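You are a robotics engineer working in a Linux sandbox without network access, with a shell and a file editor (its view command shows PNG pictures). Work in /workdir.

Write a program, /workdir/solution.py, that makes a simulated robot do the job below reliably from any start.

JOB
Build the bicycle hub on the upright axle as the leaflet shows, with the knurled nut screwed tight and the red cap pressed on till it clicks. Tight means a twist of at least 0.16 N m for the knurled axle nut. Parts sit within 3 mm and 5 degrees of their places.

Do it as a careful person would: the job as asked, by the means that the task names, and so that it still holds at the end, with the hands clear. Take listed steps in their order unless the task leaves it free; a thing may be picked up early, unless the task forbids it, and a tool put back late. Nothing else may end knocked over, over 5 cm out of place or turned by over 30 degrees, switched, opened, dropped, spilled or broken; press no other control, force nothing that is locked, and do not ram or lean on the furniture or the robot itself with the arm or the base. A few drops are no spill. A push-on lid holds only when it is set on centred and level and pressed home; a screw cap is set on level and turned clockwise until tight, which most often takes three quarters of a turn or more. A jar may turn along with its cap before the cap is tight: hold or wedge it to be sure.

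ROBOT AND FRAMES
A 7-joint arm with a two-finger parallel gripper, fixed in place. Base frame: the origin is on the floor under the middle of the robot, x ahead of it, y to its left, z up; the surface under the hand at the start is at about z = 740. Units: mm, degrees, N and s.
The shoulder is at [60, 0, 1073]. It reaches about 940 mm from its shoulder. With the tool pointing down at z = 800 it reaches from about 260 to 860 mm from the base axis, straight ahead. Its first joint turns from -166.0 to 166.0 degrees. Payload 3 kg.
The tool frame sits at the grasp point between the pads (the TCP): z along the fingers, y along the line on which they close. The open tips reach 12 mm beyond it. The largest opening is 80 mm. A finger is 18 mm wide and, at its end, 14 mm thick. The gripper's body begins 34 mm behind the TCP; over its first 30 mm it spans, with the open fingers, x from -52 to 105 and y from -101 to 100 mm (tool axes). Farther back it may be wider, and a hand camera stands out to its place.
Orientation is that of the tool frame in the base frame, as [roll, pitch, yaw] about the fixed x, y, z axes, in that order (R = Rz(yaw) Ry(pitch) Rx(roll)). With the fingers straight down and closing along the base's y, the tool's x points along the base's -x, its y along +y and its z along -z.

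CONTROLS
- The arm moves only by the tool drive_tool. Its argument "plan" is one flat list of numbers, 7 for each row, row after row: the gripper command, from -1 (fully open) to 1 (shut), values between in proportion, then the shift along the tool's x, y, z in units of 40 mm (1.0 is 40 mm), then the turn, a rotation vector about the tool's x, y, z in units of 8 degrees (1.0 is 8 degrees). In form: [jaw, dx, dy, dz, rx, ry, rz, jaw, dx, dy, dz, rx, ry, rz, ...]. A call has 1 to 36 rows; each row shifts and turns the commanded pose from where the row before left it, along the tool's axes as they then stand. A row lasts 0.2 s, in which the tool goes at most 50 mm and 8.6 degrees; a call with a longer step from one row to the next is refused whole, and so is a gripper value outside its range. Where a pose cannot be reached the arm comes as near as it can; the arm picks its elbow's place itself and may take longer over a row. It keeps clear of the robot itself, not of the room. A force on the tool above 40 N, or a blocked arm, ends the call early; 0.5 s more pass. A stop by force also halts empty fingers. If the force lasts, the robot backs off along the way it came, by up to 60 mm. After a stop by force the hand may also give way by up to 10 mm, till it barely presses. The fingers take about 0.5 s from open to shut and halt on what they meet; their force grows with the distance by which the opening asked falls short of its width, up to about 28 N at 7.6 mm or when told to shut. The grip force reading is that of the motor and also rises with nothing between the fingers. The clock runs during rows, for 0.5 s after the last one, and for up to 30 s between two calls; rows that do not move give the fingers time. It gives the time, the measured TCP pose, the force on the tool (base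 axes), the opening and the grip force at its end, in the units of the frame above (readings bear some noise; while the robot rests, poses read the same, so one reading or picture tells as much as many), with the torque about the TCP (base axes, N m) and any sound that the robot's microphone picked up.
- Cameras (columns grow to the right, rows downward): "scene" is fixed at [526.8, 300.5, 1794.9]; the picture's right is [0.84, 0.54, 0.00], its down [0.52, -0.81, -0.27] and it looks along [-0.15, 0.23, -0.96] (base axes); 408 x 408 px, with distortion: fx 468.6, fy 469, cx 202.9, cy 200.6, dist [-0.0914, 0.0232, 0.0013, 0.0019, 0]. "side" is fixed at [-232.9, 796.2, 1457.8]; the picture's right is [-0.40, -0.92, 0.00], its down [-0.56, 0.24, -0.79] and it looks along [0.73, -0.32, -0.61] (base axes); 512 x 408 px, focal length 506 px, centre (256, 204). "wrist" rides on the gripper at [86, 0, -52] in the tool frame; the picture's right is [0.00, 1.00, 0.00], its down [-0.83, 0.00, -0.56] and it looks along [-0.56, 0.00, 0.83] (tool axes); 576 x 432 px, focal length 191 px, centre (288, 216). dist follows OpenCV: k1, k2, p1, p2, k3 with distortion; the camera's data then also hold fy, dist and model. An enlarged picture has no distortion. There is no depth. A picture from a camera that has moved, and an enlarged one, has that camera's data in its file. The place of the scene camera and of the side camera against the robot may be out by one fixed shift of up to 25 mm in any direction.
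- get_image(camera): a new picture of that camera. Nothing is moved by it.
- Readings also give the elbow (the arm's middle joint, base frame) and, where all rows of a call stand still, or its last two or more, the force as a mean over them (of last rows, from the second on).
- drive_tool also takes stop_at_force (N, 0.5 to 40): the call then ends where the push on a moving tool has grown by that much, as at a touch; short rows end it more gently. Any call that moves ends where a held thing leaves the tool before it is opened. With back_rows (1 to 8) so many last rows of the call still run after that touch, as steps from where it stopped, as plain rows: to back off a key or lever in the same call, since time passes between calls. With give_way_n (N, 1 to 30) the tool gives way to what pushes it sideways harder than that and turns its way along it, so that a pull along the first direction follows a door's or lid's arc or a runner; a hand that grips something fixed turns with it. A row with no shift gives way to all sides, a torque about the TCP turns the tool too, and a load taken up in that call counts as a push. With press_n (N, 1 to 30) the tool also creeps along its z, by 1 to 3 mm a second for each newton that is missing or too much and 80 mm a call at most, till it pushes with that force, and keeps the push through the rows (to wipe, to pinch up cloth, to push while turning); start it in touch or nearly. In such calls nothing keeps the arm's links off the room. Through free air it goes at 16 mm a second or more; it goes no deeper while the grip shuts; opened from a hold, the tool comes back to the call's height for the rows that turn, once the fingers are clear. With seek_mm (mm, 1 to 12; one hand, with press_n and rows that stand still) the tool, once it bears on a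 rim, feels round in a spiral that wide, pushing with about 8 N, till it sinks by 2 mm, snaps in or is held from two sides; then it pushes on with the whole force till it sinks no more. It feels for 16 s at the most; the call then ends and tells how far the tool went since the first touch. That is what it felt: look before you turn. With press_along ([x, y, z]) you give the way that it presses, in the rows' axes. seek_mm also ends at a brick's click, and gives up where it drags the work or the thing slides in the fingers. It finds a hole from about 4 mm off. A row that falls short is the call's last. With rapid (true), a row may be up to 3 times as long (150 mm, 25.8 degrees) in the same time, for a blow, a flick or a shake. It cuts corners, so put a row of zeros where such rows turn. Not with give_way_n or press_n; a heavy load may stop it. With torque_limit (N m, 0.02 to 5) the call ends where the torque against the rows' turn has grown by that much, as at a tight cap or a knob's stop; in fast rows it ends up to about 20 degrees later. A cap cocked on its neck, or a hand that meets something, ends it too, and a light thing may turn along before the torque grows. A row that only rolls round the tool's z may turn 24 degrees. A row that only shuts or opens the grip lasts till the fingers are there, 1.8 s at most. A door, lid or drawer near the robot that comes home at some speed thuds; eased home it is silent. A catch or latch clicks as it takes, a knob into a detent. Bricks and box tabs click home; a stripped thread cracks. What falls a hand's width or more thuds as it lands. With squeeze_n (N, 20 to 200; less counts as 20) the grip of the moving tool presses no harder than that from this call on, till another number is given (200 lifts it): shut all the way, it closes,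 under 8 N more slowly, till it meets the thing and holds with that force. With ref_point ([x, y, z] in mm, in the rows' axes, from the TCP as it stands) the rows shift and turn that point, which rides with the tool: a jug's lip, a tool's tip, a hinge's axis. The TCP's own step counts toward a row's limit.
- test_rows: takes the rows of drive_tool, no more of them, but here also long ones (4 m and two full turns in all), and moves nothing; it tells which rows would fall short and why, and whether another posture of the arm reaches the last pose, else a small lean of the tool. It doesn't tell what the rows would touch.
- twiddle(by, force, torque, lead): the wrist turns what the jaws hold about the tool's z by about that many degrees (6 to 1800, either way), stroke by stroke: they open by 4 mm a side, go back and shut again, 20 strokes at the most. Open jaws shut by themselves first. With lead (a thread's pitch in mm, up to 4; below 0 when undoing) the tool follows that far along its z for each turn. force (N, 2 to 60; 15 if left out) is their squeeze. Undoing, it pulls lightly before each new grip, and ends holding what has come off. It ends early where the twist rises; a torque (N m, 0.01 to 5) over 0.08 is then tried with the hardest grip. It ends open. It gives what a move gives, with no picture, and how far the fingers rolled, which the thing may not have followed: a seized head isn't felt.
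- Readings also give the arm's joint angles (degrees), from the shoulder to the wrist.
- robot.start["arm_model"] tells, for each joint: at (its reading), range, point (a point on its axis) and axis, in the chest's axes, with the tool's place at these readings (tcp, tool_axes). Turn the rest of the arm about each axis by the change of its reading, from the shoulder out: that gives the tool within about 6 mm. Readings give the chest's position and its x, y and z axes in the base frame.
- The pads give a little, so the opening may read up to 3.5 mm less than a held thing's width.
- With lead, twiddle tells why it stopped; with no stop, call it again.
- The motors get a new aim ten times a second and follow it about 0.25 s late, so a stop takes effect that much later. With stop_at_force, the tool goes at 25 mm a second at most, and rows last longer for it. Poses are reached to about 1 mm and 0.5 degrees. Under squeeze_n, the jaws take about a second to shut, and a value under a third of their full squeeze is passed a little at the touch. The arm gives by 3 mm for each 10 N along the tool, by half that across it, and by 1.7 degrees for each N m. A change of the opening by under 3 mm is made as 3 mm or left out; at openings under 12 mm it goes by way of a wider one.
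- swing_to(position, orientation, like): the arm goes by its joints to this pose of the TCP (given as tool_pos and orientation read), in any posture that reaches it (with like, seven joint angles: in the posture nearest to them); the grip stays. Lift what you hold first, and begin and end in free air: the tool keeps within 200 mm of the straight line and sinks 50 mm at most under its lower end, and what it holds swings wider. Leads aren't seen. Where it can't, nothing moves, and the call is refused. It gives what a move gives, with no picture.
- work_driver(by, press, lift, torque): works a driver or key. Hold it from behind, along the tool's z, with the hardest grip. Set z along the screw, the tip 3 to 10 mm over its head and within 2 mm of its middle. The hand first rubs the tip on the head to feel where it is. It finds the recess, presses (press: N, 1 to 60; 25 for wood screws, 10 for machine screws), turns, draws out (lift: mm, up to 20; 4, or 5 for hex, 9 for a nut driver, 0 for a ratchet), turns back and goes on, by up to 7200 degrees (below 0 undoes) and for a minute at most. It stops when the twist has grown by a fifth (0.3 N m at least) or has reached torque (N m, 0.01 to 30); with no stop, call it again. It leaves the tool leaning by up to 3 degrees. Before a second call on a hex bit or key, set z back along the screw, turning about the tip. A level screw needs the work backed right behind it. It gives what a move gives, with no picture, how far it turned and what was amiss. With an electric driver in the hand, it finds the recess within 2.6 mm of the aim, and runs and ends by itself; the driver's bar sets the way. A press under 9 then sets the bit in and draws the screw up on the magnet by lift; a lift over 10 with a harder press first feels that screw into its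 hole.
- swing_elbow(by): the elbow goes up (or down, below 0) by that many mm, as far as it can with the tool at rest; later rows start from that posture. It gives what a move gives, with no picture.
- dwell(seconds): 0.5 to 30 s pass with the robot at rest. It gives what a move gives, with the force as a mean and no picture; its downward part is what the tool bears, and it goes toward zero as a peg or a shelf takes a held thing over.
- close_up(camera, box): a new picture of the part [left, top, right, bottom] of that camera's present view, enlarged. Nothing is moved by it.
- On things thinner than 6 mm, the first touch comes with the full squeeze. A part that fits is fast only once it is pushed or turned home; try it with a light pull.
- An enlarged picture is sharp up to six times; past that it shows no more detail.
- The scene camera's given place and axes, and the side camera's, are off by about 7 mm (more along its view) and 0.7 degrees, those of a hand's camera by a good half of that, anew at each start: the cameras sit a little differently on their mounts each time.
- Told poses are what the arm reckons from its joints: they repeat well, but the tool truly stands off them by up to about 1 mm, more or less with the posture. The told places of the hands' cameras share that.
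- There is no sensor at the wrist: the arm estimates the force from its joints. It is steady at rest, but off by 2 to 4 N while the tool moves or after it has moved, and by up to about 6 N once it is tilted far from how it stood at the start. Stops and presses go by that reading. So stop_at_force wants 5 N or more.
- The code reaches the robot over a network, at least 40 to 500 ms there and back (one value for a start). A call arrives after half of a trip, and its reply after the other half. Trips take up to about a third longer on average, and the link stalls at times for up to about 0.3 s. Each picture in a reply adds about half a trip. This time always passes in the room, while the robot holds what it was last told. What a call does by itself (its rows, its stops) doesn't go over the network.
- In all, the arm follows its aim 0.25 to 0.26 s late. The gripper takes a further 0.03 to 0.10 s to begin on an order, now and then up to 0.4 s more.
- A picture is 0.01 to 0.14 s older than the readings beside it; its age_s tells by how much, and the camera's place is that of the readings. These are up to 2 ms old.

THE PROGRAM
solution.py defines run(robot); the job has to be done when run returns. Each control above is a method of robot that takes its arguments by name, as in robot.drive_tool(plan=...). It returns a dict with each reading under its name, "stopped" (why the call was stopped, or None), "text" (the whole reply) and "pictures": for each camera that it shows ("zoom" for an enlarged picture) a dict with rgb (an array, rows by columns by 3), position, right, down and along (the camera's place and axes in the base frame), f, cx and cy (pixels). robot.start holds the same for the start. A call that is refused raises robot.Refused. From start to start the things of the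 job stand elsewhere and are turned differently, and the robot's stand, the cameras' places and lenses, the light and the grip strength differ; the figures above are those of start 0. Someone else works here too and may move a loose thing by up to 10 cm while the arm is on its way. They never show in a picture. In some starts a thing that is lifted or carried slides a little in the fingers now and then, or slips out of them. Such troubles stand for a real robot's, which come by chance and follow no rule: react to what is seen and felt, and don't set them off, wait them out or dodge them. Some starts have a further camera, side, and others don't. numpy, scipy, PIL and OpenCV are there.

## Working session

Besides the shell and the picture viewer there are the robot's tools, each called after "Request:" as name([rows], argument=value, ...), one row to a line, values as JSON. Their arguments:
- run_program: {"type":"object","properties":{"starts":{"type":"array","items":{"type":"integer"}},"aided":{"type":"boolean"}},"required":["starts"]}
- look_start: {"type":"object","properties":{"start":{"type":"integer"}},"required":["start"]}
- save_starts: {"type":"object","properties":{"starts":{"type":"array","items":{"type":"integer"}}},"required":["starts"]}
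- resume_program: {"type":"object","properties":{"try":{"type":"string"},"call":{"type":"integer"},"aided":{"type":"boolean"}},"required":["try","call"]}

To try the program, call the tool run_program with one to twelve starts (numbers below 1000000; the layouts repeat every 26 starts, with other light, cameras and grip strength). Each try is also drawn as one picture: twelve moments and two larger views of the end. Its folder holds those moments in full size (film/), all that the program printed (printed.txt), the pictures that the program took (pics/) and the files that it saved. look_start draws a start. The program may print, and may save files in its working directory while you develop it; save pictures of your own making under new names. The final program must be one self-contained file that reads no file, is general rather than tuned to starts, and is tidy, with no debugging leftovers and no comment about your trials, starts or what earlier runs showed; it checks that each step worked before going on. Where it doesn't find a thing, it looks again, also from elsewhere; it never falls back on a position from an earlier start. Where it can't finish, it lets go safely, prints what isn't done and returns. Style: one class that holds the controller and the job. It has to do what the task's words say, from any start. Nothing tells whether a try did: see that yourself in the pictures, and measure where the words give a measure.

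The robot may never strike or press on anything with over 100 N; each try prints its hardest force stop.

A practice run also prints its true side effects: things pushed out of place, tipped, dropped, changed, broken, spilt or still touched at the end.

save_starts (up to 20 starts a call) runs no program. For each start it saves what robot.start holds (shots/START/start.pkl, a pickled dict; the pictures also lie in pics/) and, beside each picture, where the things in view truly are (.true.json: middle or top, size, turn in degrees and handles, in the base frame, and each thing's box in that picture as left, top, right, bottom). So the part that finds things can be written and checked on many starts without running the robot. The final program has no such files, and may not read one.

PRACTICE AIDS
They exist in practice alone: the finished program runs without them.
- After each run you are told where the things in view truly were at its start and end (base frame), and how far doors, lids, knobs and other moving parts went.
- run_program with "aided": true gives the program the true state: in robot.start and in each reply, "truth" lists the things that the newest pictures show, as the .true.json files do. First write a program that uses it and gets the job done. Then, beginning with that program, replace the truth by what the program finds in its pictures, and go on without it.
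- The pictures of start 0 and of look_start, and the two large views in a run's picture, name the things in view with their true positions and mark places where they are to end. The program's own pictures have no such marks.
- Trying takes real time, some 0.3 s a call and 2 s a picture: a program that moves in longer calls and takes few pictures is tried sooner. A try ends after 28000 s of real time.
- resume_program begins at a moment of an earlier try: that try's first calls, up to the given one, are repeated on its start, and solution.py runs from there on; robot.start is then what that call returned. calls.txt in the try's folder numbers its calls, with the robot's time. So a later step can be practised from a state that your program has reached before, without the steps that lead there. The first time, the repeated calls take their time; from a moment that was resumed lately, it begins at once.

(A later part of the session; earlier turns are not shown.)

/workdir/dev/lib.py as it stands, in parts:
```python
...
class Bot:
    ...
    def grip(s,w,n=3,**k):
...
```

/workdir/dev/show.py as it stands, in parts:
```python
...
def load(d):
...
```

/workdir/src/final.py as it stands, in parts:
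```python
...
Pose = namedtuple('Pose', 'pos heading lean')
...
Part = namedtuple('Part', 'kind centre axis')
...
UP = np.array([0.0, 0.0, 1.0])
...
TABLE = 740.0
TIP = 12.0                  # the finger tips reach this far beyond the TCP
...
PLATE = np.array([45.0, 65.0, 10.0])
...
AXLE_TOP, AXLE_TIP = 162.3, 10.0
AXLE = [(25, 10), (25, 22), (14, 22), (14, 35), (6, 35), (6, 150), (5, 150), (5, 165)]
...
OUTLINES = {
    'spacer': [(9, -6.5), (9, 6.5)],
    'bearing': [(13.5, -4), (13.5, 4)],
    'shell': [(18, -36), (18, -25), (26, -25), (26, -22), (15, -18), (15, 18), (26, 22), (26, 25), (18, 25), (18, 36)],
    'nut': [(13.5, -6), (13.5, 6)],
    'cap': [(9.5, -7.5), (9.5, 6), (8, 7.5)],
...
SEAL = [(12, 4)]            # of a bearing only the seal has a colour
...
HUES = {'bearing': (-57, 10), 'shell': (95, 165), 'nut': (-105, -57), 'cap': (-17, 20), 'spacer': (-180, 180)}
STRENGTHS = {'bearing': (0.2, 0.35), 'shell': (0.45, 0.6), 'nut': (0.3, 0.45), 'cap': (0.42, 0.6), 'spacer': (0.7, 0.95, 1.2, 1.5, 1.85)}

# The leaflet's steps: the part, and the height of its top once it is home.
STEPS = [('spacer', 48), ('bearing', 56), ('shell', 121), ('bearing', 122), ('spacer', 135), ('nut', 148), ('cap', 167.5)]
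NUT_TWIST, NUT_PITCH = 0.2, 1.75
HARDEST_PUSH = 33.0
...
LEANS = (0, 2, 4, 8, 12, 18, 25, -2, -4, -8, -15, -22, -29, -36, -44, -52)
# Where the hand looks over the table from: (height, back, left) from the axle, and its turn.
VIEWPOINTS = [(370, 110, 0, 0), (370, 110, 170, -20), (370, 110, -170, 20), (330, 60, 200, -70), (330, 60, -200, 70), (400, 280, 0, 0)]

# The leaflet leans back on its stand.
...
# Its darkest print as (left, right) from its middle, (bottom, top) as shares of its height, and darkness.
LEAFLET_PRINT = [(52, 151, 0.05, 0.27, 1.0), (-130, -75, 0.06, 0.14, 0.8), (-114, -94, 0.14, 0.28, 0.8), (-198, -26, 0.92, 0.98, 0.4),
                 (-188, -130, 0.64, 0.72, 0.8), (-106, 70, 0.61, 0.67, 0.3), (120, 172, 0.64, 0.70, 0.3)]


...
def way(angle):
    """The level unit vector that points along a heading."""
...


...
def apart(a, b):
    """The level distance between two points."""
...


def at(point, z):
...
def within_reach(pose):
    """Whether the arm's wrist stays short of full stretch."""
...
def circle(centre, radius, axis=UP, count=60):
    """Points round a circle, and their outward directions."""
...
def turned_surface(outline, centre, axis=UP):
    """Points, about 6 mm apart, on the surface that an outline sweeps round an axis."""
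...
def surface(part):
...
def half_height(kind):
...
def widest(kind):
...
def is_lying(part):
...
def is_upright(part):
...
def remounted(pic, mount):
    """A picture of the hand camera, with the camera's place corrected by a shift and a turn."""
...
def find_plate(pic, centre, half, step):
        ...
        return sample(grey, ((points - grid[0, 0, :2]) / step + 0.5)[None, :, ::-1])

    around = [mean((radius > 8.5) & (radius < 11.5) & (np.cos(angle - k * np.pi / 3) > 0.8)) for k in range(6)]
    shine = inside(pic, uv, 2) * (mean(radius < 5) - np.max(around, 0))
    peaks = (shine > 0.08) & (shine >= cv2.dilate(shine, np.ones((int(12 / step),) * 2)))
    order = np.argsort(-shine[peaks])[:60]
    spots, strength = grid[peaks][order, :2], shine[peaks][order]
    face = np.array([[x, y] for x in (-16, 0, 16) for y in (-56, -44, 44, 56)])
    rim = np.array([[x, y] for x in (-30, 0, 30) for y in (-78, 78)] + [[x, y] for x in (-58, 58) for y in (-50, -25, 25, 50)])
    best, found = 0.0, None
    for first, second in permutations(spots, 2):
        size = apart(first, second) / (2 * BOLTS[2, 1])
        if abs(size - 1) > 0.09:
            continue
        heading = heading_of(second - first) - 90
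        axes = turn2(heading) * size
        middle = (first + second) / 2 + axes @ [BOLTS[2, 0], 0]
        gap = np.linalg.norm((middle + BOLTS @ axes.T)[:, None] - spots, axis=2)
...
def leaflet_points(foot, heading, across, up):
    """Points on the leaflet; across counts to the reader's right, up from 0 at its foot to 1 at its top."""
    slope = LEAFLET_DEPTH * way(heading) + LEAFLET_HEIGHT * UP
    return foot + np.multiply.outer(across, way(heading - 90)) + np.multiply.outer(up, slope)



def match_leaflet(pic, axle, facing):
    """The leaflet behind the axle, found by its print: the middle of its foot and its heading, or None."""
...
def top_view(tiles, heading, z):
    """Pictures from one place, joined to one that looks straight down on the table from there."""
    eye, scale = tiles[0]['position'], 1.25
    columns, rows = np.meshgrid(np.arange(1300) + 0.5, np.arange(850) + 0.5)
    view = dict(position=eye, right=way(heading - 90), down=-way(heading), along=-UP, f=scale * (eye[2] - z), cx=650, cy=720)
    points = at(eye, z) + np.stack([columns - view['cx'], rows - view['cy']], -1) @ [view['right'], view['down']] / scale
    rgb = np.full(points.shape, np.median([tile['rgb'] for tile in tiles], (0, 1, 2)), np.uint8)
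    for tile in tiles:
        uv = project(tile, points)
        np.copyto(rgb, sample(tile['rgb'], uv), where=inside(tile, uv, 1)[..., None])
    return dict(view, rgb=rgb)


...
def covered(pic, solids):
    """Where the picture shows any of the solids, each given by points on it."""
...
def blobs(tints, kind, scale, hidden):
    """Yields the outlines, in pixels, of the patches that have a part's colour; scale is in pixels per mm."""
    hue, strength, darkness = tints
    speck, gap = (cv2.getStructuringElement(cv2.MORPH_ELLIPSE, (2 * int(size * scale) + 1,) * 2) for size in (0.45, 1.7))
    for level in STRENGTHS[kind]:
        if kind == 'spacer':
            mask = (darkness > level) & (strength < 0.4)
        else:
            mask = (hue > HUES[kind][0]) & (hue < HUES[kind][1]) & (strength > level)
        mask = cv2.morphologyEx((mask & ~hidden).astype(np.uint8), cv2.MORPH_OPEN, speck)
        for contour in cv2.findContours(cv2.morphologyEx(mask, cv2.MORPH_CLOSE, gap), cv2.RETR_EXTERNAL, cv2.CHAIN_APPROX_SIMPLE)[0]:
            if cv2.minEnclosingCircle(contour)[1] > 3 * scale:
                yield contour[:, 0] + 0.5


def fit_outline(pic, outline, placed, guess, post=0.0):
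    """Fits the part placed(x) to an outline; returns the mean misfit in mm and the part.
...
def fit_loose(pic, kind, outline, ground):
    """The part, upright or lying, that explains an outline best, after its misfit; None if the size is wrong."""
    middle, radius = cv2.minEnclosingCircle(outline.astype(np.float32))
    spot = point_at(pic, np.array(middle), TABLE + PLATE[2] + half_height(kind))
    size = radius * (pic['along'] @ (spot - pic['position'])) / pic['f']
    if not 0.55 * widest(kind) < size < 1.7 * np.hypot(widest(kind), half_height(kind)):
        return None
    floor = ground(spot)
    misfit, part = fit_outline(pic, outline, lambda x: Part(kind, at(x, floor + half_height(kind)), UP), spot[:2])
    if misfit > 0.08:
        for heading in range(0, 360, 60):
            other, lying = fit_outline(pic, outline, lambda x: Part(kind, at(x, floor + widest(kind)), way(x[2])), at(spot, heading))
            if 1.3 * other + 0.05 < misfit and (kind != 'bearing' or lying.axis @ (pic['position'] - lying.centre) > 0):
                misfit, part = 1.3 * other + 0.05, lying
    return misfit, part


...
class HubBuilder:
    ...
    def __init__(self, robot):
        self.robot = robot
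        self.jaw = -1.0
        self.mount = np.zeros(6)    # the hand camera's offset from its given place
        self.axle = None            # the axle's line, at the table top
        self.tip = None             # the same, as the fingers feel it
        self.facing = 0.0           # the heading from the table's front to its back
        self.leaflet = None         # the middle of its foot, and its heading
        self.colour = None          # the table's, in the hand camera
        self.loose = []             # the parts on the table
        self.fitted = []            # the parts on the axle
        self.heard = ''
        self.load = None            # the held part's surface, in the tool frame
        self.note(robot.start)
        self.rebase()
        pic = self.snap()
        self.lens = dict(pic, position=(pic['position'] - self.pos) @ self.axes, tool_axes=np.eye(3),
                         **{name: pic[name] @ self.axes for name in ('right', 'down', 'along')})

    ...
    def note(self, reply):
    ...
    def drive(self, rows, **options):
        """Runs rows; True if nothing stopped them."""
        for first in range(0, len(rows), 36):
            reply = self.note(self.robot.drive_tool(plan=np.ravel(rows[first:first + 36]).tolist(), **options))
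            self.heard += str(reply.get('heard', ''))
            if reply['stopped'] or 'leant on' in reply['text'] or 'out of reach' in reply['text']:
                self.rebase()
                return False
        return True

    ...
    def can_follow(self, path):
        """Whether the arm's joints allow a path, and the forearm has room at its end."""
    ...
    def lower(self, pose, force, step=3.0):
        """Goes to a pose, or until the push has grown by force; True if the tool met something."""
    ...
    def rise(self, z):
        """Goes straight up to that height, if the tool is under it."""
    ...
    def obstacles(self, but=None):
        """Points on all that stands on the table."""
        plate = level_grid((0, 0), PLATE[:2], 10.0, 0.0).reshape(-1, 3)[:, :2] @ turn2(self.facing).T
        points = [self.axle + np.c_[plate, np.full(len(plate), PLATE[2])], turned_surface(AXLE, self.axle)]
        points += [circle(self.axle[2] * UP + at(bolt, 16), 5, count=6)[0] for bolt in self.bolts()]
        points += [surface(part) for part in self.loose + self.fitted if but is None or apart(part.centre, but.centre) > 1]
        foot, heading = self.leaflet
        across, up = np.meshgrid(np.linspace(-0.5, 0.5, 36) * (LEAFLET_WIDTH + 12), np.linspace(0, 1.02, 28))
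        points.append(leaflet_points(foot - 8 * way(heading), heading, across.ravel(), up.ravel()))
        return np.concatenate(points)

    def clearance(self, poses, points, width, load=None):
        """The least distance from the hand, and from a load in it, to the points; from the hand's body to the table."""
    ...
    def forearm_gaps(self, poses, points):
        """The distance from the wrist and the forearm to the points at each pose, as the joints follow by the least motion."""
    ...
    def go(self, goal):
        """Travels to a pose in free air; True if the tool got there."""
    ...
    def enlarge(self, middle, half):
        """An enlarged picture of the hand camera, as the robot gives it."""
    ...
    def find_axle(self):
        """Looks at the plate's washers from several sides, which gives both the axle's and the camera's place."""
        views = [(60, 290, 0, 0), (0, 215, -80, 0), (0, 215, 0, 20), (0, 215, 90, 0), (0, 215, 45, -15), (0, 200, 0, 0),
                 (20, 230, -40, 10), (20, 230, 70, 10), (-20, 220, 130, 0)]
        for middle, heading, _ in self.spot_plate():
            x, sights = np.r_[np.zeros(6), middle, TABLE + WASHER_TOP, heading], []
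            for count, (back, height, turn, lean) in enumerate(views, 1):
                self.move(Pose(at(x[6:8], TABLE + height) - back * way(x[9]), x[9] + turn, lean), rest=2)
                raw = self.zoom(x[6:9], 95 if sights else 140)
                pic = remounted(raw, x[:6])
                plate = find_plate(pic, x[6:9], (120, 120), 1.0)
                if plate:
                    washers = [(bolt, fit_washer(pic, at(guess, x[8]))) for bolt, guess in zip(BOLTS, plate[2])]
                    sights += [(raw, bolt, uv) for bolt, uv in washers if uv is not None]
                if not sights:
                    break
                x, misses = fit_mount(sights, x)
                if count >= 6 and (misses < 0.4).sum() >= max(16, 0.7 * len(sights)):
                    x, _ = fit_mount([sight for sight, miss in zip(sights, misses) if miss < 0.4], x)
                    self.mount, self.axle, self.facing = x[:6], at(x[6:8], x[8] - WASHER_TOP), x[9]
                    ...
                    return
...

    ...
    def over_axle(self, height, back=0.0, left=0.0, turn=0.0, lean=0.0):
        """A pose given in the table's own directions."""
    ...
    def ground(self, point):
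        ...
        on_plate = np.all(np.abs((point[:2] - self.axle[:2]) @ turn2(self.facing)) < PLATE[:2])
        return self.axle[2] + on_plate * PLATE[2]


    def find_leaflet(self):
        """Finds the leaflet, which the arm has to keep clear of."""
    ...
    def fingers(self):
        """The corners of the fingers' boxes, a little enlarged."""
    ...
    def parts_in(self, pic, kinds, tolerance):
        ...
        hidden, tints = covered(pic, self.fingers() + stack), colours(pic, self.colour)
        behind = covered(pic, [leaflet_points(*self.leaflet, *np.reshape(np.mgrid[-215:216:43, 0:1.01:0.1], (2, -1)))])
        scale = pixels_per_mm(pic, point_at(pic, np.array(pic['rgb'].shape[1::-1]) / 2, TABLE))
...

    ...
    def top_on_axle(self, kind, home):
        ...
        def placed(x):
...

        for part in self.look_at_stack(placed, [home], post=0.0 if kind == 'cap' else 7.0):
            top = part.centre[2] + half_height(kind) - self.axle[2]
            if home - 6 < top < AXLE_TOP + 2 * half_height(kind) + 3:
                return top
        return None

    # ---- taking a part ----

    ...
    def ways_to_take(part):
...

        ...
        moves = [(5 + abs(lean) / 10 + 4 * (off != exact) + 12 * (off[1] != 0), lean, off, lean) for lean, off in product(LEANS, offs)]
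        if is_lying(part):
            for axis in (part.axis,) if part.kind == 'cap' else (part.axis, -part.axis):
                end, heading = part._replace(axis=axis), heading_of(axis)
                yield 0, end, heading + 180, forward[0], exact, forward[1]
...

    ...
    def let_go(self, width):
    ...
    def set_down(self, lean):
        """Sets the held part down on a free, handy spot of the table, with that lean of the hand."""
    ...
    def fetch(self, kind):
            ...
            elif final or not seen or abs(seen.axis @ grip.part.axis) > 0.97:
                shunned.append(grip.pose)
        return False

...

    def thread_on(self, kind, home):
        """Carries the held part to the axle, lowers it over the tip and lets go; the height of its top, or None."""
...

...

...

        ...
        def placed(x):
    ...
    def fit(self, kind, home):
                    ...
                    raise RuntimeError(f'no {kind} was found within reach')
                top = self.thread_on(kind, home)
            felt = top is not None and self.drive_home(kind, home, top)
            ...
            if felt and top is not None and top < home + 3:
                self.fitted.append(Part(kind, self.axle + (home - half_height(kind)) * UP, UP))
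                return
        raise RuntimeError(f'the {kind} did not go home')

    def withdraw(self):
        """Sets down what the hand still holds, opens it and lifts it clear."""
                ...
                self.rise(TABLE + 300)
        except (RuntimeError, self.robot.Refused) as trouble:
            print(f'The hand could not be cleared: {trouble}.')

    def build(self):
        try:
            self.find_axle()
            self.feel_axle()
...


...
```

```bash
cd /workdir && cat > /tmp/tidy.py <<'E'
import ast
s=open('src/final.py').read()
before=ast.dump(ast.parse(s))
def rep(a,b):
    global s
    assert s.count(a)==1,(s.count(a),a)
    s=s.replace(a,b)
# ---- layout only ----
rep("""'nut': (0.3, 0.45), 'cap': (0.42, 0.6), 'spacer': (0.7""","""'nut': (0.3, 0.45), 'cap': (0.42, 0.6),
             'spacer': (0.7""")
rep("""('spacer', 135), ('nut', 148), ('cap', 167.5)]""","""('spacer', 135),
         ('nut', 148), ('cap', 167.5)]""")
rep("""(370, 110, -170, 20), (330, 60, 200, -70)""","""(370, 110, -170, 20),
              (330, 60, 200, -70)""")
rep("""(-114, -94, 0.14, 0.28, 0.8), (-198, -26, 0.92, 0.98, 0.4),
                 (-188, -130, 0.64, 0.72, 0.8), (-106, 70, 0.61, 0.67, 0.3), (120,""","""(-114, -94, 0.14, 0.28, 0.8),
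                 (-198, -26, 0.92, 0.98, 0.4), (-188, -130, 0.64, 0.72, 0.8), (-106, 70, 0.61, 0.67, 0.3),
                 (120,""")
rep("""for y in (-78, 78)] + [[x, y] for x in (-58, 58)""","""for y in (-78, 78)]
                   + [[x, y] for x in (-58, 58)""")
rep("""np.multiply.outer(up, slope)



def""","""np.multiply.outer(up, slope)


def""")
rep("""on_plate * PLATE[2]


    def""","""on_plate * PLATE[2]

    def""")
rep("""part.centre[2] + half_height(kind) - self.axle[2]
            if home - 6 < top < AXLE_TOP + 2 * half_height(kind) + 3:
                return top
        return None

""","""part.centre[2] + half_height(kind) - self.axle[2]
            if home - 6 < top < AXLE_TOP + 2 * half_height(kind) + 3:
                return top
        return None

""")
rep("""    speck, gap = (cv2.getStructuringElement(cv2.MORPH_ELLIPSE, (2 * int(size * scale) + 1,) * 2) for size in (0.45, 1.7))""",
"""    speck, gap = (cv2.getStructuringElement(cv2.MORPH_ELLIPSE, (2 * int(size * scale) + 1,) * 2)
                  for size in (0.45, 1.7))""")
rep("""    view = dict(position=eye, right=way(heading - 90), down=-way(heading), along=-UP, f=scale * (eye[2] - z), cx=650, cy=720)""",
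"""    view = dict(position=eye, right=way(heading - 90), down=-way(heading), along=-UP,
                f=scale * (eye[2] - z), cx=650, cy=720)""")
rep("""            other, lying = fit_outline(pic, outline, lambda x: Part(kind, at(x, floor + widest(kind)), way(x[2])), at(spot, heading))""",
"""            other, lying = fit_outline(pic, outline, lambda x: Part(kind, at(x, floor + widest(kind)), way(x[2])),
                                       at(spot, heading))""")
rep("""        points += [surface(part) for part in self.loose + self.fitted if but is None or apart(part.centre, but.centre) > 1]""",
"""        points += [surface(part) for part in self.loose + self.fitted
                   if but is None or apart(part.centre, but.centre) > 1]""")
rep("""        views = [(60, 290, 0, 0), (0, 215, -80, 0), (0, 215, 0, 20), (0, 215, 90, 0), (0, 215, 45, -15), (0, 200, 0, 0),
                 (20,""","""        views = [(60, 290, 0, 0), (0, 215, -80, 0), (0, 215, 0, 20), (0, 215, 90, 0), (0, 215, 45, -15),
                 (0, 200, 0, 0), (20,""")
assert ast.dump(ast.parse(s))==before
open('src/final.py','w').write(s)
E
python /tmp/tidy.py && awk 'length>120 {print NR": "$0}' src/final.py
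```

```text
156:     return np.concatenate([circle(centre + height * axis, radius, axis, int(radius) + 5)[0] for radius, height in rings])
346:                 best, found = score.max(), (foot + step * (score.argmax() - sheet.argmax()) * way(heading - 90), heading)
356:     points = at(eye, z) + np.stack([columns - view['cx'], rows - view['cy']], -1) @ [view['right'], view['down']] / scale
399:         for contour in cv2.findContours(cv2.morphologyEx(mask, cv2.MORPH_CLOSE, gap), cv2.RETR_EXTERNAL, cv2.CHAIN_APPROX_SIMPLE)[0]:
410:     rings = np.concatenate([circle(height * UP, radius)[0] for radius, height in (SEAL if part.kind == 'bearing' else OUTLINES[part.kind])])
571:                 self.note(self.robot.swing_to(position=self.pos.tolist(), orientation=self.reply['orientation'], like=like))
627:         """The distance from the wrist and the forearm to the points at each pose, as the joints follow by the least motion."""
641:         """A path up, across and down to a pose, over all loose parts but no higher than need be; None if there is none."""
653:             if self.clearance(poses[up:], points, width, self.load) > 18 and self.forearm_gaps(poses, points)[up:].min() > 20:
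676:         return remounted(dict(self.robot.get_image(camera='wrist')['pictures']['wrist'], tool_axes=self.axes), self.mount)
754:         return Pose(self.axle + height * UP - back * way(self.facing) + left * way(self.facing + 90), self.facing + turn, lean)
786:         stack = [surface(part) for part in self.fitted] + [turned_surface(AXLE[:4], self.axle), turned_surface(AXLE[4:], self.axle)]
798:             alone = all(apart(part.centre, other.centre) > 0.8 * max(widest(part.kind), widest(other.kind)) + 5 for other in found)
818:             tiles = [remounted(self.enlarge(np.array([u, v]), 100), self.mount) for u in (96, 288, 480) for v in (72, 216)]
829:                        if apart(new.centre, self.pos) < 170 and all(apart(new.centre, old.centre) > 12 for old in self.loose)]
837:         """Yields, from one side of the axle after another, the parts placed(x) that fit what is seen, the best first."""
872:         off moves it ahead, to the left and up, to get round what is in the way; from the side, the fingers sweep the part in.
882:         return Pose(at(centre, floor + off[2]) - edge + ahead * way(heading) + off[1] * way(heading + 90), heading, lean)
894:         moves = [(5 + abs(lean) / 10 + 4 * (off != exact) + 12 * (off[1] != 0), lean, off, lean) for lean, off in product(LEANS, offs)]
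900:                 for (cost, *rest), side, skew in product(moves, range(0, 360, 180 if part.kind == 'shell' else 90), (0, 15, -15)):
903:         ways = [(0, 0, exact, None)] if is_upright(part) else [(0, forward[0], exact, forward[1]), (1, backward[0], exact, backward[1])]
908:         """Yields the ways to take a part for which the hand has room, the best first; those like a shunned pose come late."""
920:             if not within_reach(pose) or any(self.clearance([pose], points, width) < 2.5 for width in np.arange(least, shut, -15)):
953:         if agreement > 0.97 and self.clearance([pose], self.obstacles(but=seen), grip.opening) > 1.5 and self.can_follow([pose]):
1058:         """Pushes on the stack with the finger tips, astride the axle, to that height or as hard as allowed; the height reached.
```

```bash
cd /workdir && cat > /tmp/tidy2.py <<'E'
import ast
s=open('src/final.py').read()
def rep(a,b):
    global s
    assert s.count(a)==1,(s.count(a),a)
    s=s.replace(a,b)
rep("""    return np.concatenate([circle(centre + height * axis, radius, axis, int(radius) + 5)[0] for radius, height in rings])""",
"""    return np.concatenate([circle(centre + height * axis, radius, axis, int(radius) + 5)[0]
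                           for radius, height in rings])""")
rep("""                best, found = score.max(), (foot + step * (score.argmax() - sheet.argmax()) * way(heading - 90), heading)""",
"""                aside = step * (score.argmax() - sheet.argmax())
                best, found = score.max(), (foot + aside * way(heading - 90), heading)""")
rep("""    points = at(eye, z) + np.stack([columns - view['cx'], rows - view['cy']], -1) @ [view['right'], view['down']] / scale""",
"""    pixels = np.stack([columns - view['cx'], rows - view['cy']], -1)
    points = at(eye, z) + pixels @ [view['right'], view['down']] / scale""")
rep("""        for contour in cv2.findContours(cv2.morphologyEx(mask, cv2.MORPH_CLOSE, gap), cv2.RETR_EXTERNAL, cv2.CHAIN_APPROX_SIMPLE)[0]:""",
"""        mask = cv2.morphologyEx(mask, cv2.MORPH_CLOSE, gap)
        for contour in cv2.findContours(mask, cv2.RETR_EXTERNAL, cv2.CHAIN_APPROX_SIMPLE)[0]:""")
rep("""    rings = np.concatenate([circle(height * UP, radius)[0] for radius, height in (SEAL if part.kind == 'bearing' else OUTLINES[part.kind])])""",
"""    coloured = SEAL if part.kind == 'bearing' else OUTLINES[part.kind]
    rings = np.concatenate([circle(height * UP, radius)[0] for radius, height in coloured])""")
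rep("""                self.note(self.robot.swing_to(position=self.pos.tolist(), orientation=self.reply['orientation'], like=like))
            except self.robot.Refused:
                return
""","""                self.note(self.robot.swing_to(position=self.pos.tolist(), orientation=self.reply['orientation'],
                                              like=like))
            except self.robot.Refused:
                return
""")
rep('''"""The distance from the wrist and the forearm to the points at each pose, as the joints follow by the least motion."""''',
    '''"""The distance from wrist and forearm to the points at each pose, as the joints follow by least motion."""''')
rep('''"""A path up, across and down to a pose, over all loose parts but no higher than need be; None if there is none."""''',
    '''"""A path up, across and down to a pose, over all loose parts but no higher than need be; or None."""''')
rep("""            if self.clearance(poses[up:], points, width, self.load) > 18 and self.forearm_gaps(poses, points)[up:].min() > 20:""",
"""            if (self.clearance(poses[up:], points, width, self.load) > 18
                    and self.forearm_gaps(poses, points)[up:].min() > 20):""")
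rep("""        return remounted(dict(self.robot.get_image(camera='wrist')['pictures']['wrist'], tool_axes=self.axes), self.mount)""",
"""        pic = self.robot.get_image(camera='wrist')['pictures']['wrist']
        return remounted(dict(pic, tool_axes=self.axes), self.mount)""")
rep("""        return Pose(self.axle + height * UP - back * way(self.facing) + left * way(self.facing + 90), self.facing + turn, lean)""",
"""        pos = self.axle + height * UP - back * way(self.facing) + left * way(self.facing + 90)
        return Pose(pos, self.facing + turn, lean)""")
rep("""        stack = [surface(part) for part in self.fitted] + [turned_surface(AXLE[:4], self.axle), turned_surface(AXLE[4:], self.axle)]""",
"""        stack = [surface(part) for part in self.fitted]
        stack += [turned_surface(AXLE[:4], self.axle), turned_surface(AXLE[4:], self.axle)]""")
rep("""        behind = covered(pic, [leaflet_points(*self.leaflet, *np.reshape(np.mgrid[-215:216:43, 0:1.01:0.1], (2, -1)))])""",
"""        across, up = np.reshape(np.mgrid[-215:216:43, 0:1.01:0.1], (2, -1))
        behind = covered(pic, [leaflet_points(*self.leaflet, across, up)])""")
rep("""            alone = all(apart(part.centre, other.centre) > 0.8 * max(widest(part.kind), widest(other.kind)) + 5 for other in found)""",
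"""            alone = all(apart(part.centre, other.centre) > 0.8 * max(widest(part.kind), widest(other.kind)) + 5
                        for other in found)""")
rep("""            tiles = [remounted(self.enlarge(np.array([u, v]), 100), self.mount) for u in (96, 288, 480) for v in (72, 216)]""",
"""            tiles = [remounted(self.enlarge(np.array(middle), 100), self.mount)
                     for middle in product((96, 288, 480), (72, 216))]""")
rep("""                       if apart(new.centre, self.pos) < 170 and all(apart(new.centre, old.centre) > 12 for old in self.loose)]""",
"""                       if apart(new.centre, self.pos) < 170
                       and all(apart(new.centre, old.centre) > 12 for old in self.loose)]""")
rep('''"""Yields, from one side of the axle after another, the parts placed(x) that fit what is seen, the best first."""''',
    '''"""Yields, from one side of the axle after another, the parts placed(x) that fit what is seen, best first."""''')
rep("""        off moves it ahead, to the left and up, to get round what is in the way; from the side, the fingers sweep the part in.""",
"""        off moves it ahead, to the left and up, to get round what is in the way; from the side, the fingers sweep
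        the part in.""")
rep("""        return Pose(at(centre, floor + off[2]) - edge + ahead * way(heading) + off[1] * way(heading + 90), heading, lean)""",
"""        pos = at(centre, floor + off[2]) - edge + ahead * way(heading) + off[1] * way(heading + 90)
        return Pose(pos, heading, lean)""")
rep("""        moves = [(5 + abs(lean) / 10 + 4 * (off != exact) + 12 * (off[1] != 0), lean, off, lean) for lean, off in product(LEANS, offs)]""",
"""        moves = [(5 + abs(lean) / 10 + 4 * (off != exact) + 12 * (off[1] != 0), lean, off, lean)
                 for lean, off in product(LEANS, offs)]""")
rep("""        if is_lying(part):
            for axis in (part.axis,)""","""        if is_lying(part):
            sides = range(0, 360, 180 if part.kind == 'shell' else 90)
            for axis in (part.axis,)""")
rep("""product(moves, range(0, 360, 180 if part.kind == 'shell' else 90), (0, 15, -15))""","""product(moves, sides, (0, 15, -15))""")
rep("""        ways = [(0, 0, exact, None)] if is_upright(part) else [(0, forward[0], exact, forward[1]), (1, backward[0], exact, backward[1])]""",
"""        tipping = [(0, forward[0], exact, forward[1]), (1, backward[0], exact, backward[1])]
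        ways = [(0, 0, exact, None)] if is_upright(part) else tipping""")
rep('''"""Yields the ways to take a part for which the hand has room, the best first; those like a shunned pose come late."""''',
    '''"""Yields the grips on a part for which the hand has room, best first; those like a shunned pose come late."""''')
rep("""            if not within_reach(pose) or any(self.clearance([pose], points, width) < 2.5 for width in np.arange(least, shut, -15)):""",
"""            closing = np.arange(least, shut, -15)
            if not within_reach(pose) or any(self.clearance([pose], points, width) < 2.5 for width in closing):""")
rep("""        if agreement > 0.97 and self.clearance([pose], self.obstacles(but=seen), grip.opening) > 1.5 and self.can_follow([pose]):""",
"""        room = self.clearance([pose], self.obstacles(but=seen), grip.opening)
        if agreement > 0.97 and room > 1.5 and self.can_follow([pose]):""")
rep('''"""Pushes on the stack with the finger tips, astride the axle, to that height or as hard as allowed; the height reached.

        The arm gives under the load, so the push goes in short strokes, each steered back onto the axle's line.
''','''"""Pushes on the stack with the finger tips, astride the axle, to that height or as hard as allowed.

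        The arm gives under the load, so the push goes in short strokes, each steered back onto the axle's line.
        Returns the height reached.
''')
# ---- the way out ----
rep(s[s.index("    def withdraw(self):"):s.index("    def build(self):")],'''    def unload(self):
        """Sets the held part down on a free spot or, failing that, gently on whatever is under it."""
        self.rise(self.pos[2] + 30)
        try:
            self.set_down(self.aim.lean)
        except RuntimeError:
            self.lower(self.aim._replace(pos=at(self.pos, TABLE + TIP)), 6)
            self.let_go(self.width)

    def withdraw(self):
        """Empties the hand and lifts it clear."""
        try:
            if self.load is not None:
                self.unload()
            if not self.leaflet or not self.go(self.over_axle(300, back=100)):
                self.rise(TABLE + 300)
        except self.robot.Refused as trouble:
            print(f'The hand could not be cleared: {trouble}.')

''')
rep("""    def build(self):
        try:""",'''    def build(self):
        """The whole job."""
        try:''')
rep("""        except (RuntimeError, self.robot.Refused) as trouble:
            missing""","""        except (RuntimeError, ValueError, self.robot.Refused) as trouble:
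            missing""")
ast.parse(s)
open('src/final.py','w').write(s)
E
cp src/final.py src/final_0.py; python /tmp/tidy2.py && awk 'length>120 {print NR": "$0}' src/final.py; python - <<'E'
import ast,re
s=open('/workdir/src/final.py').read(); t=ast.parse(s)
names=[n.name for n in ast.walk(t) if isinstance(n,ast.FunctionDef)]+[x.id for n in t.body if isinstance(n,ast.Assign) for x in ast.walk(n.targets[0]) if isinstance(x,ast.Name)]+[a.asname or a.name for n in t.body if isinstance(n,(ast.Import,ast.ImportFrom)) for a in n.names]
print('unused',[n for n in names if len(re.findall(r'\b'+n+r'\b',s))<2])
for f in ast.walk(t):
    if isinstance(f,ast.FunctionDef):
        st={x.id for x in ast.walk(f) if isinstance(x,ast.Name) and isinstance(x.ctx,ast.Store)}|{a.arg for a in f.args.args}
        ld={x.id for x in ast.walk(f) if isinstance(x,ast.Name) and isinstance(x.ctx,ast.Load)}
        if st-ld-{'_','self'}: print(f.name,st-ld)
print([l for l in s.splitlines() if re.search(r'open\(|pickle|truth|start \d|say|Spy',l)])
E
grep -n "#" src/final.py | cut -c1-170
```

```text
unused ['run', '__init__']
thread_on {'home'}
[]
19:# A hand pose: heading is the way the hand camera faces, lean tips the fingers that way.
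21:# A part: axis points to the end that belongs on top.
23:# A way to take a part: after is the lean to set it down with, or None if it goes straight to the axle.
29:TIP = 12.0                  # the finger tips reach this far beyond the TCP
30:PAD = 9.0                   # half the width of a finger
31:# The wrist and the forearm as balls: how far each lies along the wrist's bending axis, and back toward the elbow.
35:# The axle holder.
42:# The parts' outlines as (radius, height over the middle), from the bottom up.
51:SEAL = [(12, 4)]            # of a bearing only the seal has a colour
53:# The parts' hues against the table's colour, and the strengths of colour at which to outline them.
54:# The spacer is black and goes by its darkness.
59:# The leaflet's steps: the part, and the height of its top once it is home.
64:# The leans of the hand to try for a part that the upright hand cannot get at.
67:# Where the hand looks over the table from: (height, back, left) from the axle, and its turn.
71:# The leaflet leans back on its stand.
73:# Its darkest print as (left, right) from its middle, (bottom, top) as shares of its height, and darkness.
79:# ---- geometry ----
180:# ---- pictures ----
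473:        self.mount = np.zeros(6)    # the hand camera's offset from its given place
474:        self.axle = None            # the axle's line, at the table top
475:        self.tip = None             # the same, as the fingers feel it
476:        self.facing = 0.0           # the heading from the table's front to its back
477:        self.leaflet = None         # the middle of its foot, and its heading
478:        self.colour = None          # the table's, in the hand camera
479:        self.loose = []             # the parts on the table
480:        self.fitted = []            # the parts on the axle
482:        self.load = None            # the held part's surface, in the tool frame
489:    # ---- the arm ----
543:            # In free air the measured pose shows, but for some friction, what the commanded one really is.
587:    # ---- keeping clear ----
680:    # ---- looking ----
874:    # ---- taking a part ----
1050:    # ---- fitting a part ----
1060:        # As low as the palm, the fingers or the part's own seat allow.
1159:                # A last pull with the hardest grip, as tight as the pads go.
1175:            # It sits on the rim of a shell that leans.
```

```bash
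cd /workdir && grep -h "left the tool" runs/030*/trace.txt | cut -c1-300; grep -h -B3 -A12 "left the tool" runs/030_start58/trace.txt | cut -c1-200; python - <<'E'
import pickle,glob,numpy as np
C=np.array([pickle.load(open(f,'rb'))['chest position'] for f in glob.glob('/workdir/shots/*/start.pkl')]); print(len(C),C.min(0),C.max(0))
E
```

```text
48 go<thread_on 11  t 72.9 [460.1, -417.8, 938.0] [-180, 0, 149] F [0, 0, 2] w 0.0 q [-68, 16, 22, 120, -9, 46, -9] stopped in row 10: the held thing left the tool ['heard: thud']
77 go<set_down<fetch 13  t 128.5 [460.2, 649.4, 811.3] [180, -22, -31] F [-2, 1, 1] w 0.0 q [51, 63, 21, 62, -45, 66, -66] stopped in row 12: the held thing left the tool ['heard: thud']
267 go<set_down<fetch 13  t 484.4 [839.5, -135.4, 842.5] [180, 25, 170] F [2, 1, 0] w 0.0 q [-11, 51, 1, 85, -2, 19, 2] stopped in row 6: the held thing left the tool 
45 lower<take<fetch 16 [8] t 66.6 [495.1, -535.0, 764.2] [180, 0, 144] F [0, 0, 3] w 35.9 q [-64, 51, 15, 91, -18, 41, -5]  
46 lower<take<fetch 9 [8] t 68.9 [495.4, -534.8, 752.7] [180, 0, 144] F [-1, 1, 4] w 35.9 q [-64, 52, 15, 90, -18, 40, -5]  
47 set_jaws<take<fetch 4  t 70.5 [495.8, -534.3, 752.6] [-180, 0, 144] F [0, 1, 4] w 18.1 q [-63, 52, 14, 90, -18, 40, -5]  
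48 go<thread_on 11  t 72.9 [460.1, -417.8, 938.0] [-180, 0, 149] F [0, 0, 2] w 0.0 q [-68, 16, 22, 120, -9, 46, -9] stopped in row 10: the held thing left the tool ['heard: thud']
49 set_jaws<let_go<thread_on 4  t 74.4 [460.3, -417.9, 938.0] [-180, 0, 149] F [1, 1, 2] w 34.0 q [-68, 16, 22, 120, -9, 46, -9]  
50 rise<look_at_stack<top_on_axle 2  t 75.4 [460.3, -417.6, 947.4] [-180, 0, 149] F [1, 1, 2] w 34.0 q [-68, 15, 22, 120, -8, 47, -10]  
51 set_jaws<look_at_stack<top_on_axle 4  t 77.2 [460.3, -417.6, 947.4] [-180, 0, 149] F [1, 1, 2] w 79.9 q [-68, 15, 22, 120, -8, 47, -10]  
52 go<look_at_stack<top_on_axle 5  t 78.7 [417.1, -374.7, 955.0] [-180, 0, 135] F [1, 1, 2] w 79.9 q [-68, 4, 22, 132, -2, 44, 0]  
53 zoom<look_at_stack<top_on_axle close_up 
    # tops spacer [(np.float64(5.47), [0.0, 0.0, 10.6])]
54 go<look_at_stack<top_on_axle 11  t 81.7 [399.4, -421.5, 954.5] [180, 0, -175] F [0, 0, 2] w 79.9 q [-72, 8, 21, 127, -4, 45, -54]  
55 zoom<look_at_stack<top_on_axle close_up 
    # tops spacer [(np.float64(2.34), [0.0, 0.0, 30.0])]
56 go<look_at_stack<top_on_axle 18  t 86.0 [464.8, -356.8, 954.9] [180, 0, 85] F [1, -1, 2] w 79.9 q [-56, 8, 15, 128, -2, 44, 55]  
57 zoom<look_at_stack<top_on_axle close_up 
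    # tops spacer [(np.float64(3.07), [0.0, 0.0, 26.4])]
26 [-1.0000e-01 -3.0000e-01  1.0728e+03] [2.0000e-01 2.0000e-01 1.0732e+03]
```

```bash
cd /workdir && python - <<'E'
s=open('src/final.py').read()
def rep(a,b):
    global s
    assert s.count(a)==1,(s.count(a),a)
    s=s.replace(a,b)
rep("def thread_on(self, kind, home):","def thread_on(self, kind):")
rep("self.thread_on(kind, home)","self.thread_on(kind)")
rep("""            self.heard += str(reply.get('heard', ''))
""","""            self.heard += str(reply.get('heard', ''))
            if 'left the tool' in reply['text']:
                print('A part slipped out of the fingers.')
""")
rep("""                shunned.append(grip.pose)
""","""                print(f'The {kind} was {"not taken" if seen else "not found where it had been seen"}; trying again.')
                shunned.append(grip.pose)
""")
rep("""UP, UP))
                return
        raise RuntimeError(f'the {kind} did not go home')""","""UP, UP))
                return
            print(f'The {kind} is not home yet.')
        raise RuntimeError(f'the {kind} did not go home')""")
rep("""        self.heard = ''
        self.load""","""        self.heard = ''             # the sounds since a part was brought to the axle
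        self.load""")
open('src/final.py','w').write(s)
E
cp src/final.py solution.py; awk 'length>120' solution.py; python -c "import solution"; rm -rf __pycache__; sed -n '/def fetch/,$p' solution.py
```

```text
    def fetch(self, kind):
        """Ends with an upright part of that kind in the upright hand, after re-standing it if need be; True if so."""
        shunned = []
        for _ in range(24):
            grip = self.plan_grip(kind, shunned)
            for thorough in (len(shunned) > 1, True):
                if grip is None:
                    self.survey(thorough)
                    grip = self.plan_grip(kind, shunned)
            if grip is None:
                return False
            self.set_jaws(grip.opening)
            seen = self.inspect(grip.part) if self.go(raised(grip.pose, self.look_height(grip.part))) else None
            final = seen and self.corrected(grip, seen)
            if final and self.take(final):
                if final.after is None:
                    return True
                self.set_down(final.after)
                self.survey()
            elif final or not seen or abs(seen.axis @ grip.part.axis) > 0.97:
                print(f'The {kind} was {"not taken" if seen else "not found where it had been seen"}; trying again.')
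                shunned.append(grip.pose)
        return False

    # ---- fitting a part ----

    def thread_on(self, kind):
        """Carries the held part to the axle, lowers it over the tip and lets go; the height of its top, or None."""
        width, hang, self.heard = self.width, self.load[:, 2].max(), ''
        heading = self.aim.heading + azimuth(self.axle) - azimuth(self.pos)

        def bottom_at(height):
            return Pose(self.tip + (height + hang) * UP, heading, 0.0)

        # As low as the palm, the fingers or the part's own seat allow.
        goal = bottom_at({'spacer': 123, 'bearing': 136, 'shell': 57, 'nut': 142, 'cap': 153}[kind])
        if self.go(bottom_at(AXLE_TOP + 24)) and self.move(bottom_at(AXLE_TOP + 8), rest=2):
            met = self.lower(bottom_at(AXLE_TOP - 6), 6, step=1.5)
            if met and self.holds(width) and self.pos[2] > bottom_at(AXLE_TOP - 3).pos[2]:
                self.drive(self.still(2), press_n=10, seek_mm=5)
                self.rebase()
            if self.holds(width) and self.pos[2] < bottom_at(AXLE_TOP - 3).pos[2]:
                self.lower(goal, 12 if kind == 'bearing' else 7, step=2.0)
                self.let_go(width)
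                return self.pos[2] - self.tip[2] - hang + 2 * half_height(kind)
        if self.holds(width):
            self.rise(self.pos[2] + 25)
            self.set_down(0.0)
        else:
            self.let_go(width)
        return None

    def push_down(self, lowest, opening, heading, lean=0.0):
        """Pushes on the stack with the finger tips, astride the axle, to that height or as hard as allowed.

        The arm gives under the load, so the push goes in short strokes, each steered back onto the axle's line.
        Returns the height reached.
        """
        edge = attitude(heading, lean) @ [PAD * np.sign(lean), 0, TIP]

        def tips_at(height):
            return Pose(self.tip + height * UP - edge, heading, lean)

        def height():
            return (self.pos + edge - self.tip)[2]

        self.go(tips_at(AXLE_TOP + 30))
        self.set_jaws(opening)
        self.move(tips_at(max(AXLE_TOP, lowest) + 12), rest=2)
        self.lower(tips_at(lowest - 0.8), 6, step=4.0)
        idle = self.reply['contact_force'][2]
        for _ in range(40):
            spare = HARDEST_PUSH - (self.reply['contact_force'][2] - idle)
            if spare < 2 or height() < lowest or 'snap' in self.heard:
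                break
            miss = tips_at(height()).pos - self.pos
            steer = miss * max(1 - 0.6 / max(np.linalg.norm(miss), 0.6), 0)
            stroke = min(np.clip(height() - lowest, 3, 8), spare / 2)
            if self.lower(Pose(self.aim.pos + steer - stroke * UP, heading, lean), spare + 5, step=2.0):
                break
        rest = height()
        self.rise(tips_at(AXLE_TOP + 30).pos[2])
        return rest

    def push_low_bearing(self, home):
        """Pushes the first bearing down to its spacer. The palm would meet the axle, so the hand leans far over."""
        lean, opening, plans = 55.0, 17.0, []
        self.push_down(AXLE_TOP - 39.5, opening, self.aim.heading)
        points = self.obstacles()
        points = points[np.hypot(*(points - self.axle)[:, :2].T) > 16]
        for turn in range(-90, 151, 15):
            heading = azimuth(self.axle) + turn
            pose = Pose(self.axle + home * UP - attitude(heading, lean) @ [PAD, 0, TIP], heading, lean)
            room = self.clearance([raised(pose, by) for by in range(0, 140, 20)], points, opening)
            if within_reach(pose) and room > 3:
                plans.append((abs(turn - 55) / 40 + max(12 - room, 0), pose))
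        for _, pose in sorted(plans, key=lambda plan: plan[0]):
            if self.can_descend(pose, AXLE_TOP + 30 - home):
                return self.push_down(home - 2.5, opening, pose.heading, lean)
        raise RuntimeError('the hand has no room beside the axle')

    def centre_shell(self):
        """Takes the shell by its top and rocks it against the way that it is seen to lean."""
        def placed(x):
            axis = at(x, 72) / np.linalg.norm(at(x, 72))
            return Part('shell', self.axle + 49 * UP + half_height('shell') * axis, axis)

        shell = next(self.look_at_stack(placed, [0.5, 0.5], post=widest('bearing')), None)
        if shell:
            toward = heading_of(shell.axis)
            heading = azimuth(self.tip) + (toward + 135 - azimuth(self.tip)) % 180 - 45
            pose = Pose(self.tip + (AXLE_TOP - 32.5) * UP, heading, 0.0)
            self.set_jaws(52)
            if self.go(raised(pose, 60)) and not self.lower(pose, 8, step=5.0):
                self.set_jaws(0)
                self.lower(pose._replace(pos=pose.pos - 1.5 * way(toward)), 15, step=1.0)
                self.set_jaws(52)
            self.rise(pose.pos[2] + 60)

    def tighten_nut(self, top):
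        """Runs the nut down and pulls it tight; True if the twist rose as far as asked twice in a row."""
        pose = Pose(self.tip + (top + 1) * UP, azimuth(self.tip), 0.0)
        self.set_jaws(43)
        if not self.go(raised(pose, 35)) or self.lower(pose, 8):
            return False
        stops = 0
        for _ in range(9):
            reply = self.note(self.robot.twiddle(by=540, force=25, torque=NUT_TWIST, lead=NUT_PITCH))
            self.rebase()
            if reply['stopped'] and 'torque' not in reply['stopped']:
                break
            stops = 0 if not reply['stopped'] else stops + 1 if abs(reply['fingers rolled']) < 15 else 1
            if stops == 2:
                # A last pull with the hardest grip, as tight as the pads go.
                self.set_jaws(0)
                self.drive([[self.jaw, 0, 0, 0, 0, 0, 0.25]] * 4 + self.still(1))
                break
        self.set_jaws(43)
        self.rebase()
        return stops == 2

    def drive_home(self, kind, home, top):
        """Brings the part that is on the axle, with its top at that height, to its seat; True if it is felt there."""
        self.rise(self.axle[2] + AXLE_TOP + 45)
        if home < 100:
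            return kind == 'spacer' or abs(self.push_low_bearing(home) - home) < 2
        if kind == 'nut' and not self.tighten_nut(top):
            return False
        if kind == 'bearing' and top < home + 11:
            # It sits on the rim of a shell that leans.
            self.centre_shell()
        opening = {'shell': 24, 'bearing': 17, 'spacer': 14, 'nut': 17, 'cap': 0}[kind]
        rest = self.push_down(home + (-2.5 if kind == 'cap' else 0.7), opening, self.aim.heading)
        if kind == 'cap':
            return abs(rest - home) < (1.5 if 'snap' in self.heard else 0.5)
        return abs(rest - home) < 1.8

    def fit(self, kind, home):
        """One step of the leaflet."""
        top = None
        for _ in range(8):
            if top is None:
                self.survey()
                if not self.fetch(kind):
                    raise RuntimeError(f'no {kind} was found within reach')
                top = self.thread_on(kind)
            felt = top is not None and self.drive_home(kind, home, top)
            top = self.top_on_axle(kind, home)
            if felt and top is not None and top < home + 3:
                self.fitted.append(Part(kind, self.axle + (home - half_height(kind)) * UP, UP))
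                return
            print(f'The {kind} is not home yet.')
        raise RuntimeError(f'the {kind} did not go home')

    def unload(self):
        """Sets the held part down on a free spot or, failing that, gently on whatever is under it."""
        self.rise(self.pos[2] + 30)
        try:
            self.set_down(self.aim.lean)
        except RuntimeError:
            self.lower(self.aim._replace(pos=at(self.pos, TABLE + TIP)), 6)
            self.let_go(self.width)

    def withdraw(self):
        """Empties the hand and lifts it clear."""
        try:
            if self.load is not None:
                self.unload()
            if not self.leaflet or not self.go(self.over_axle(300, back=100)):
                self.rise(TABLE + 300)
        except self.robot.Refused as trouble:
            print(f'The hand could not be cleared: {trouble}.')

    def build(self):
        """The whole job."""
        try:
            self.find_axle()
            self.feel_axle()
            self.find_leaflet()
            for kind, home in STEPS:
                self.fit(kind, home)
            print('The hub is built.')
        except (RuntimeError, ValueError, self.robot.Refused) as trouble:
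            missing = ', '.join(kind for kind, _ in STEPS[len(self.fitted):])
            print(f'Stopped: {trouble}. Not fitted: {missing}.')
        self.withdraw()


def run(robot):
    HubBuilder(robot).build()
```

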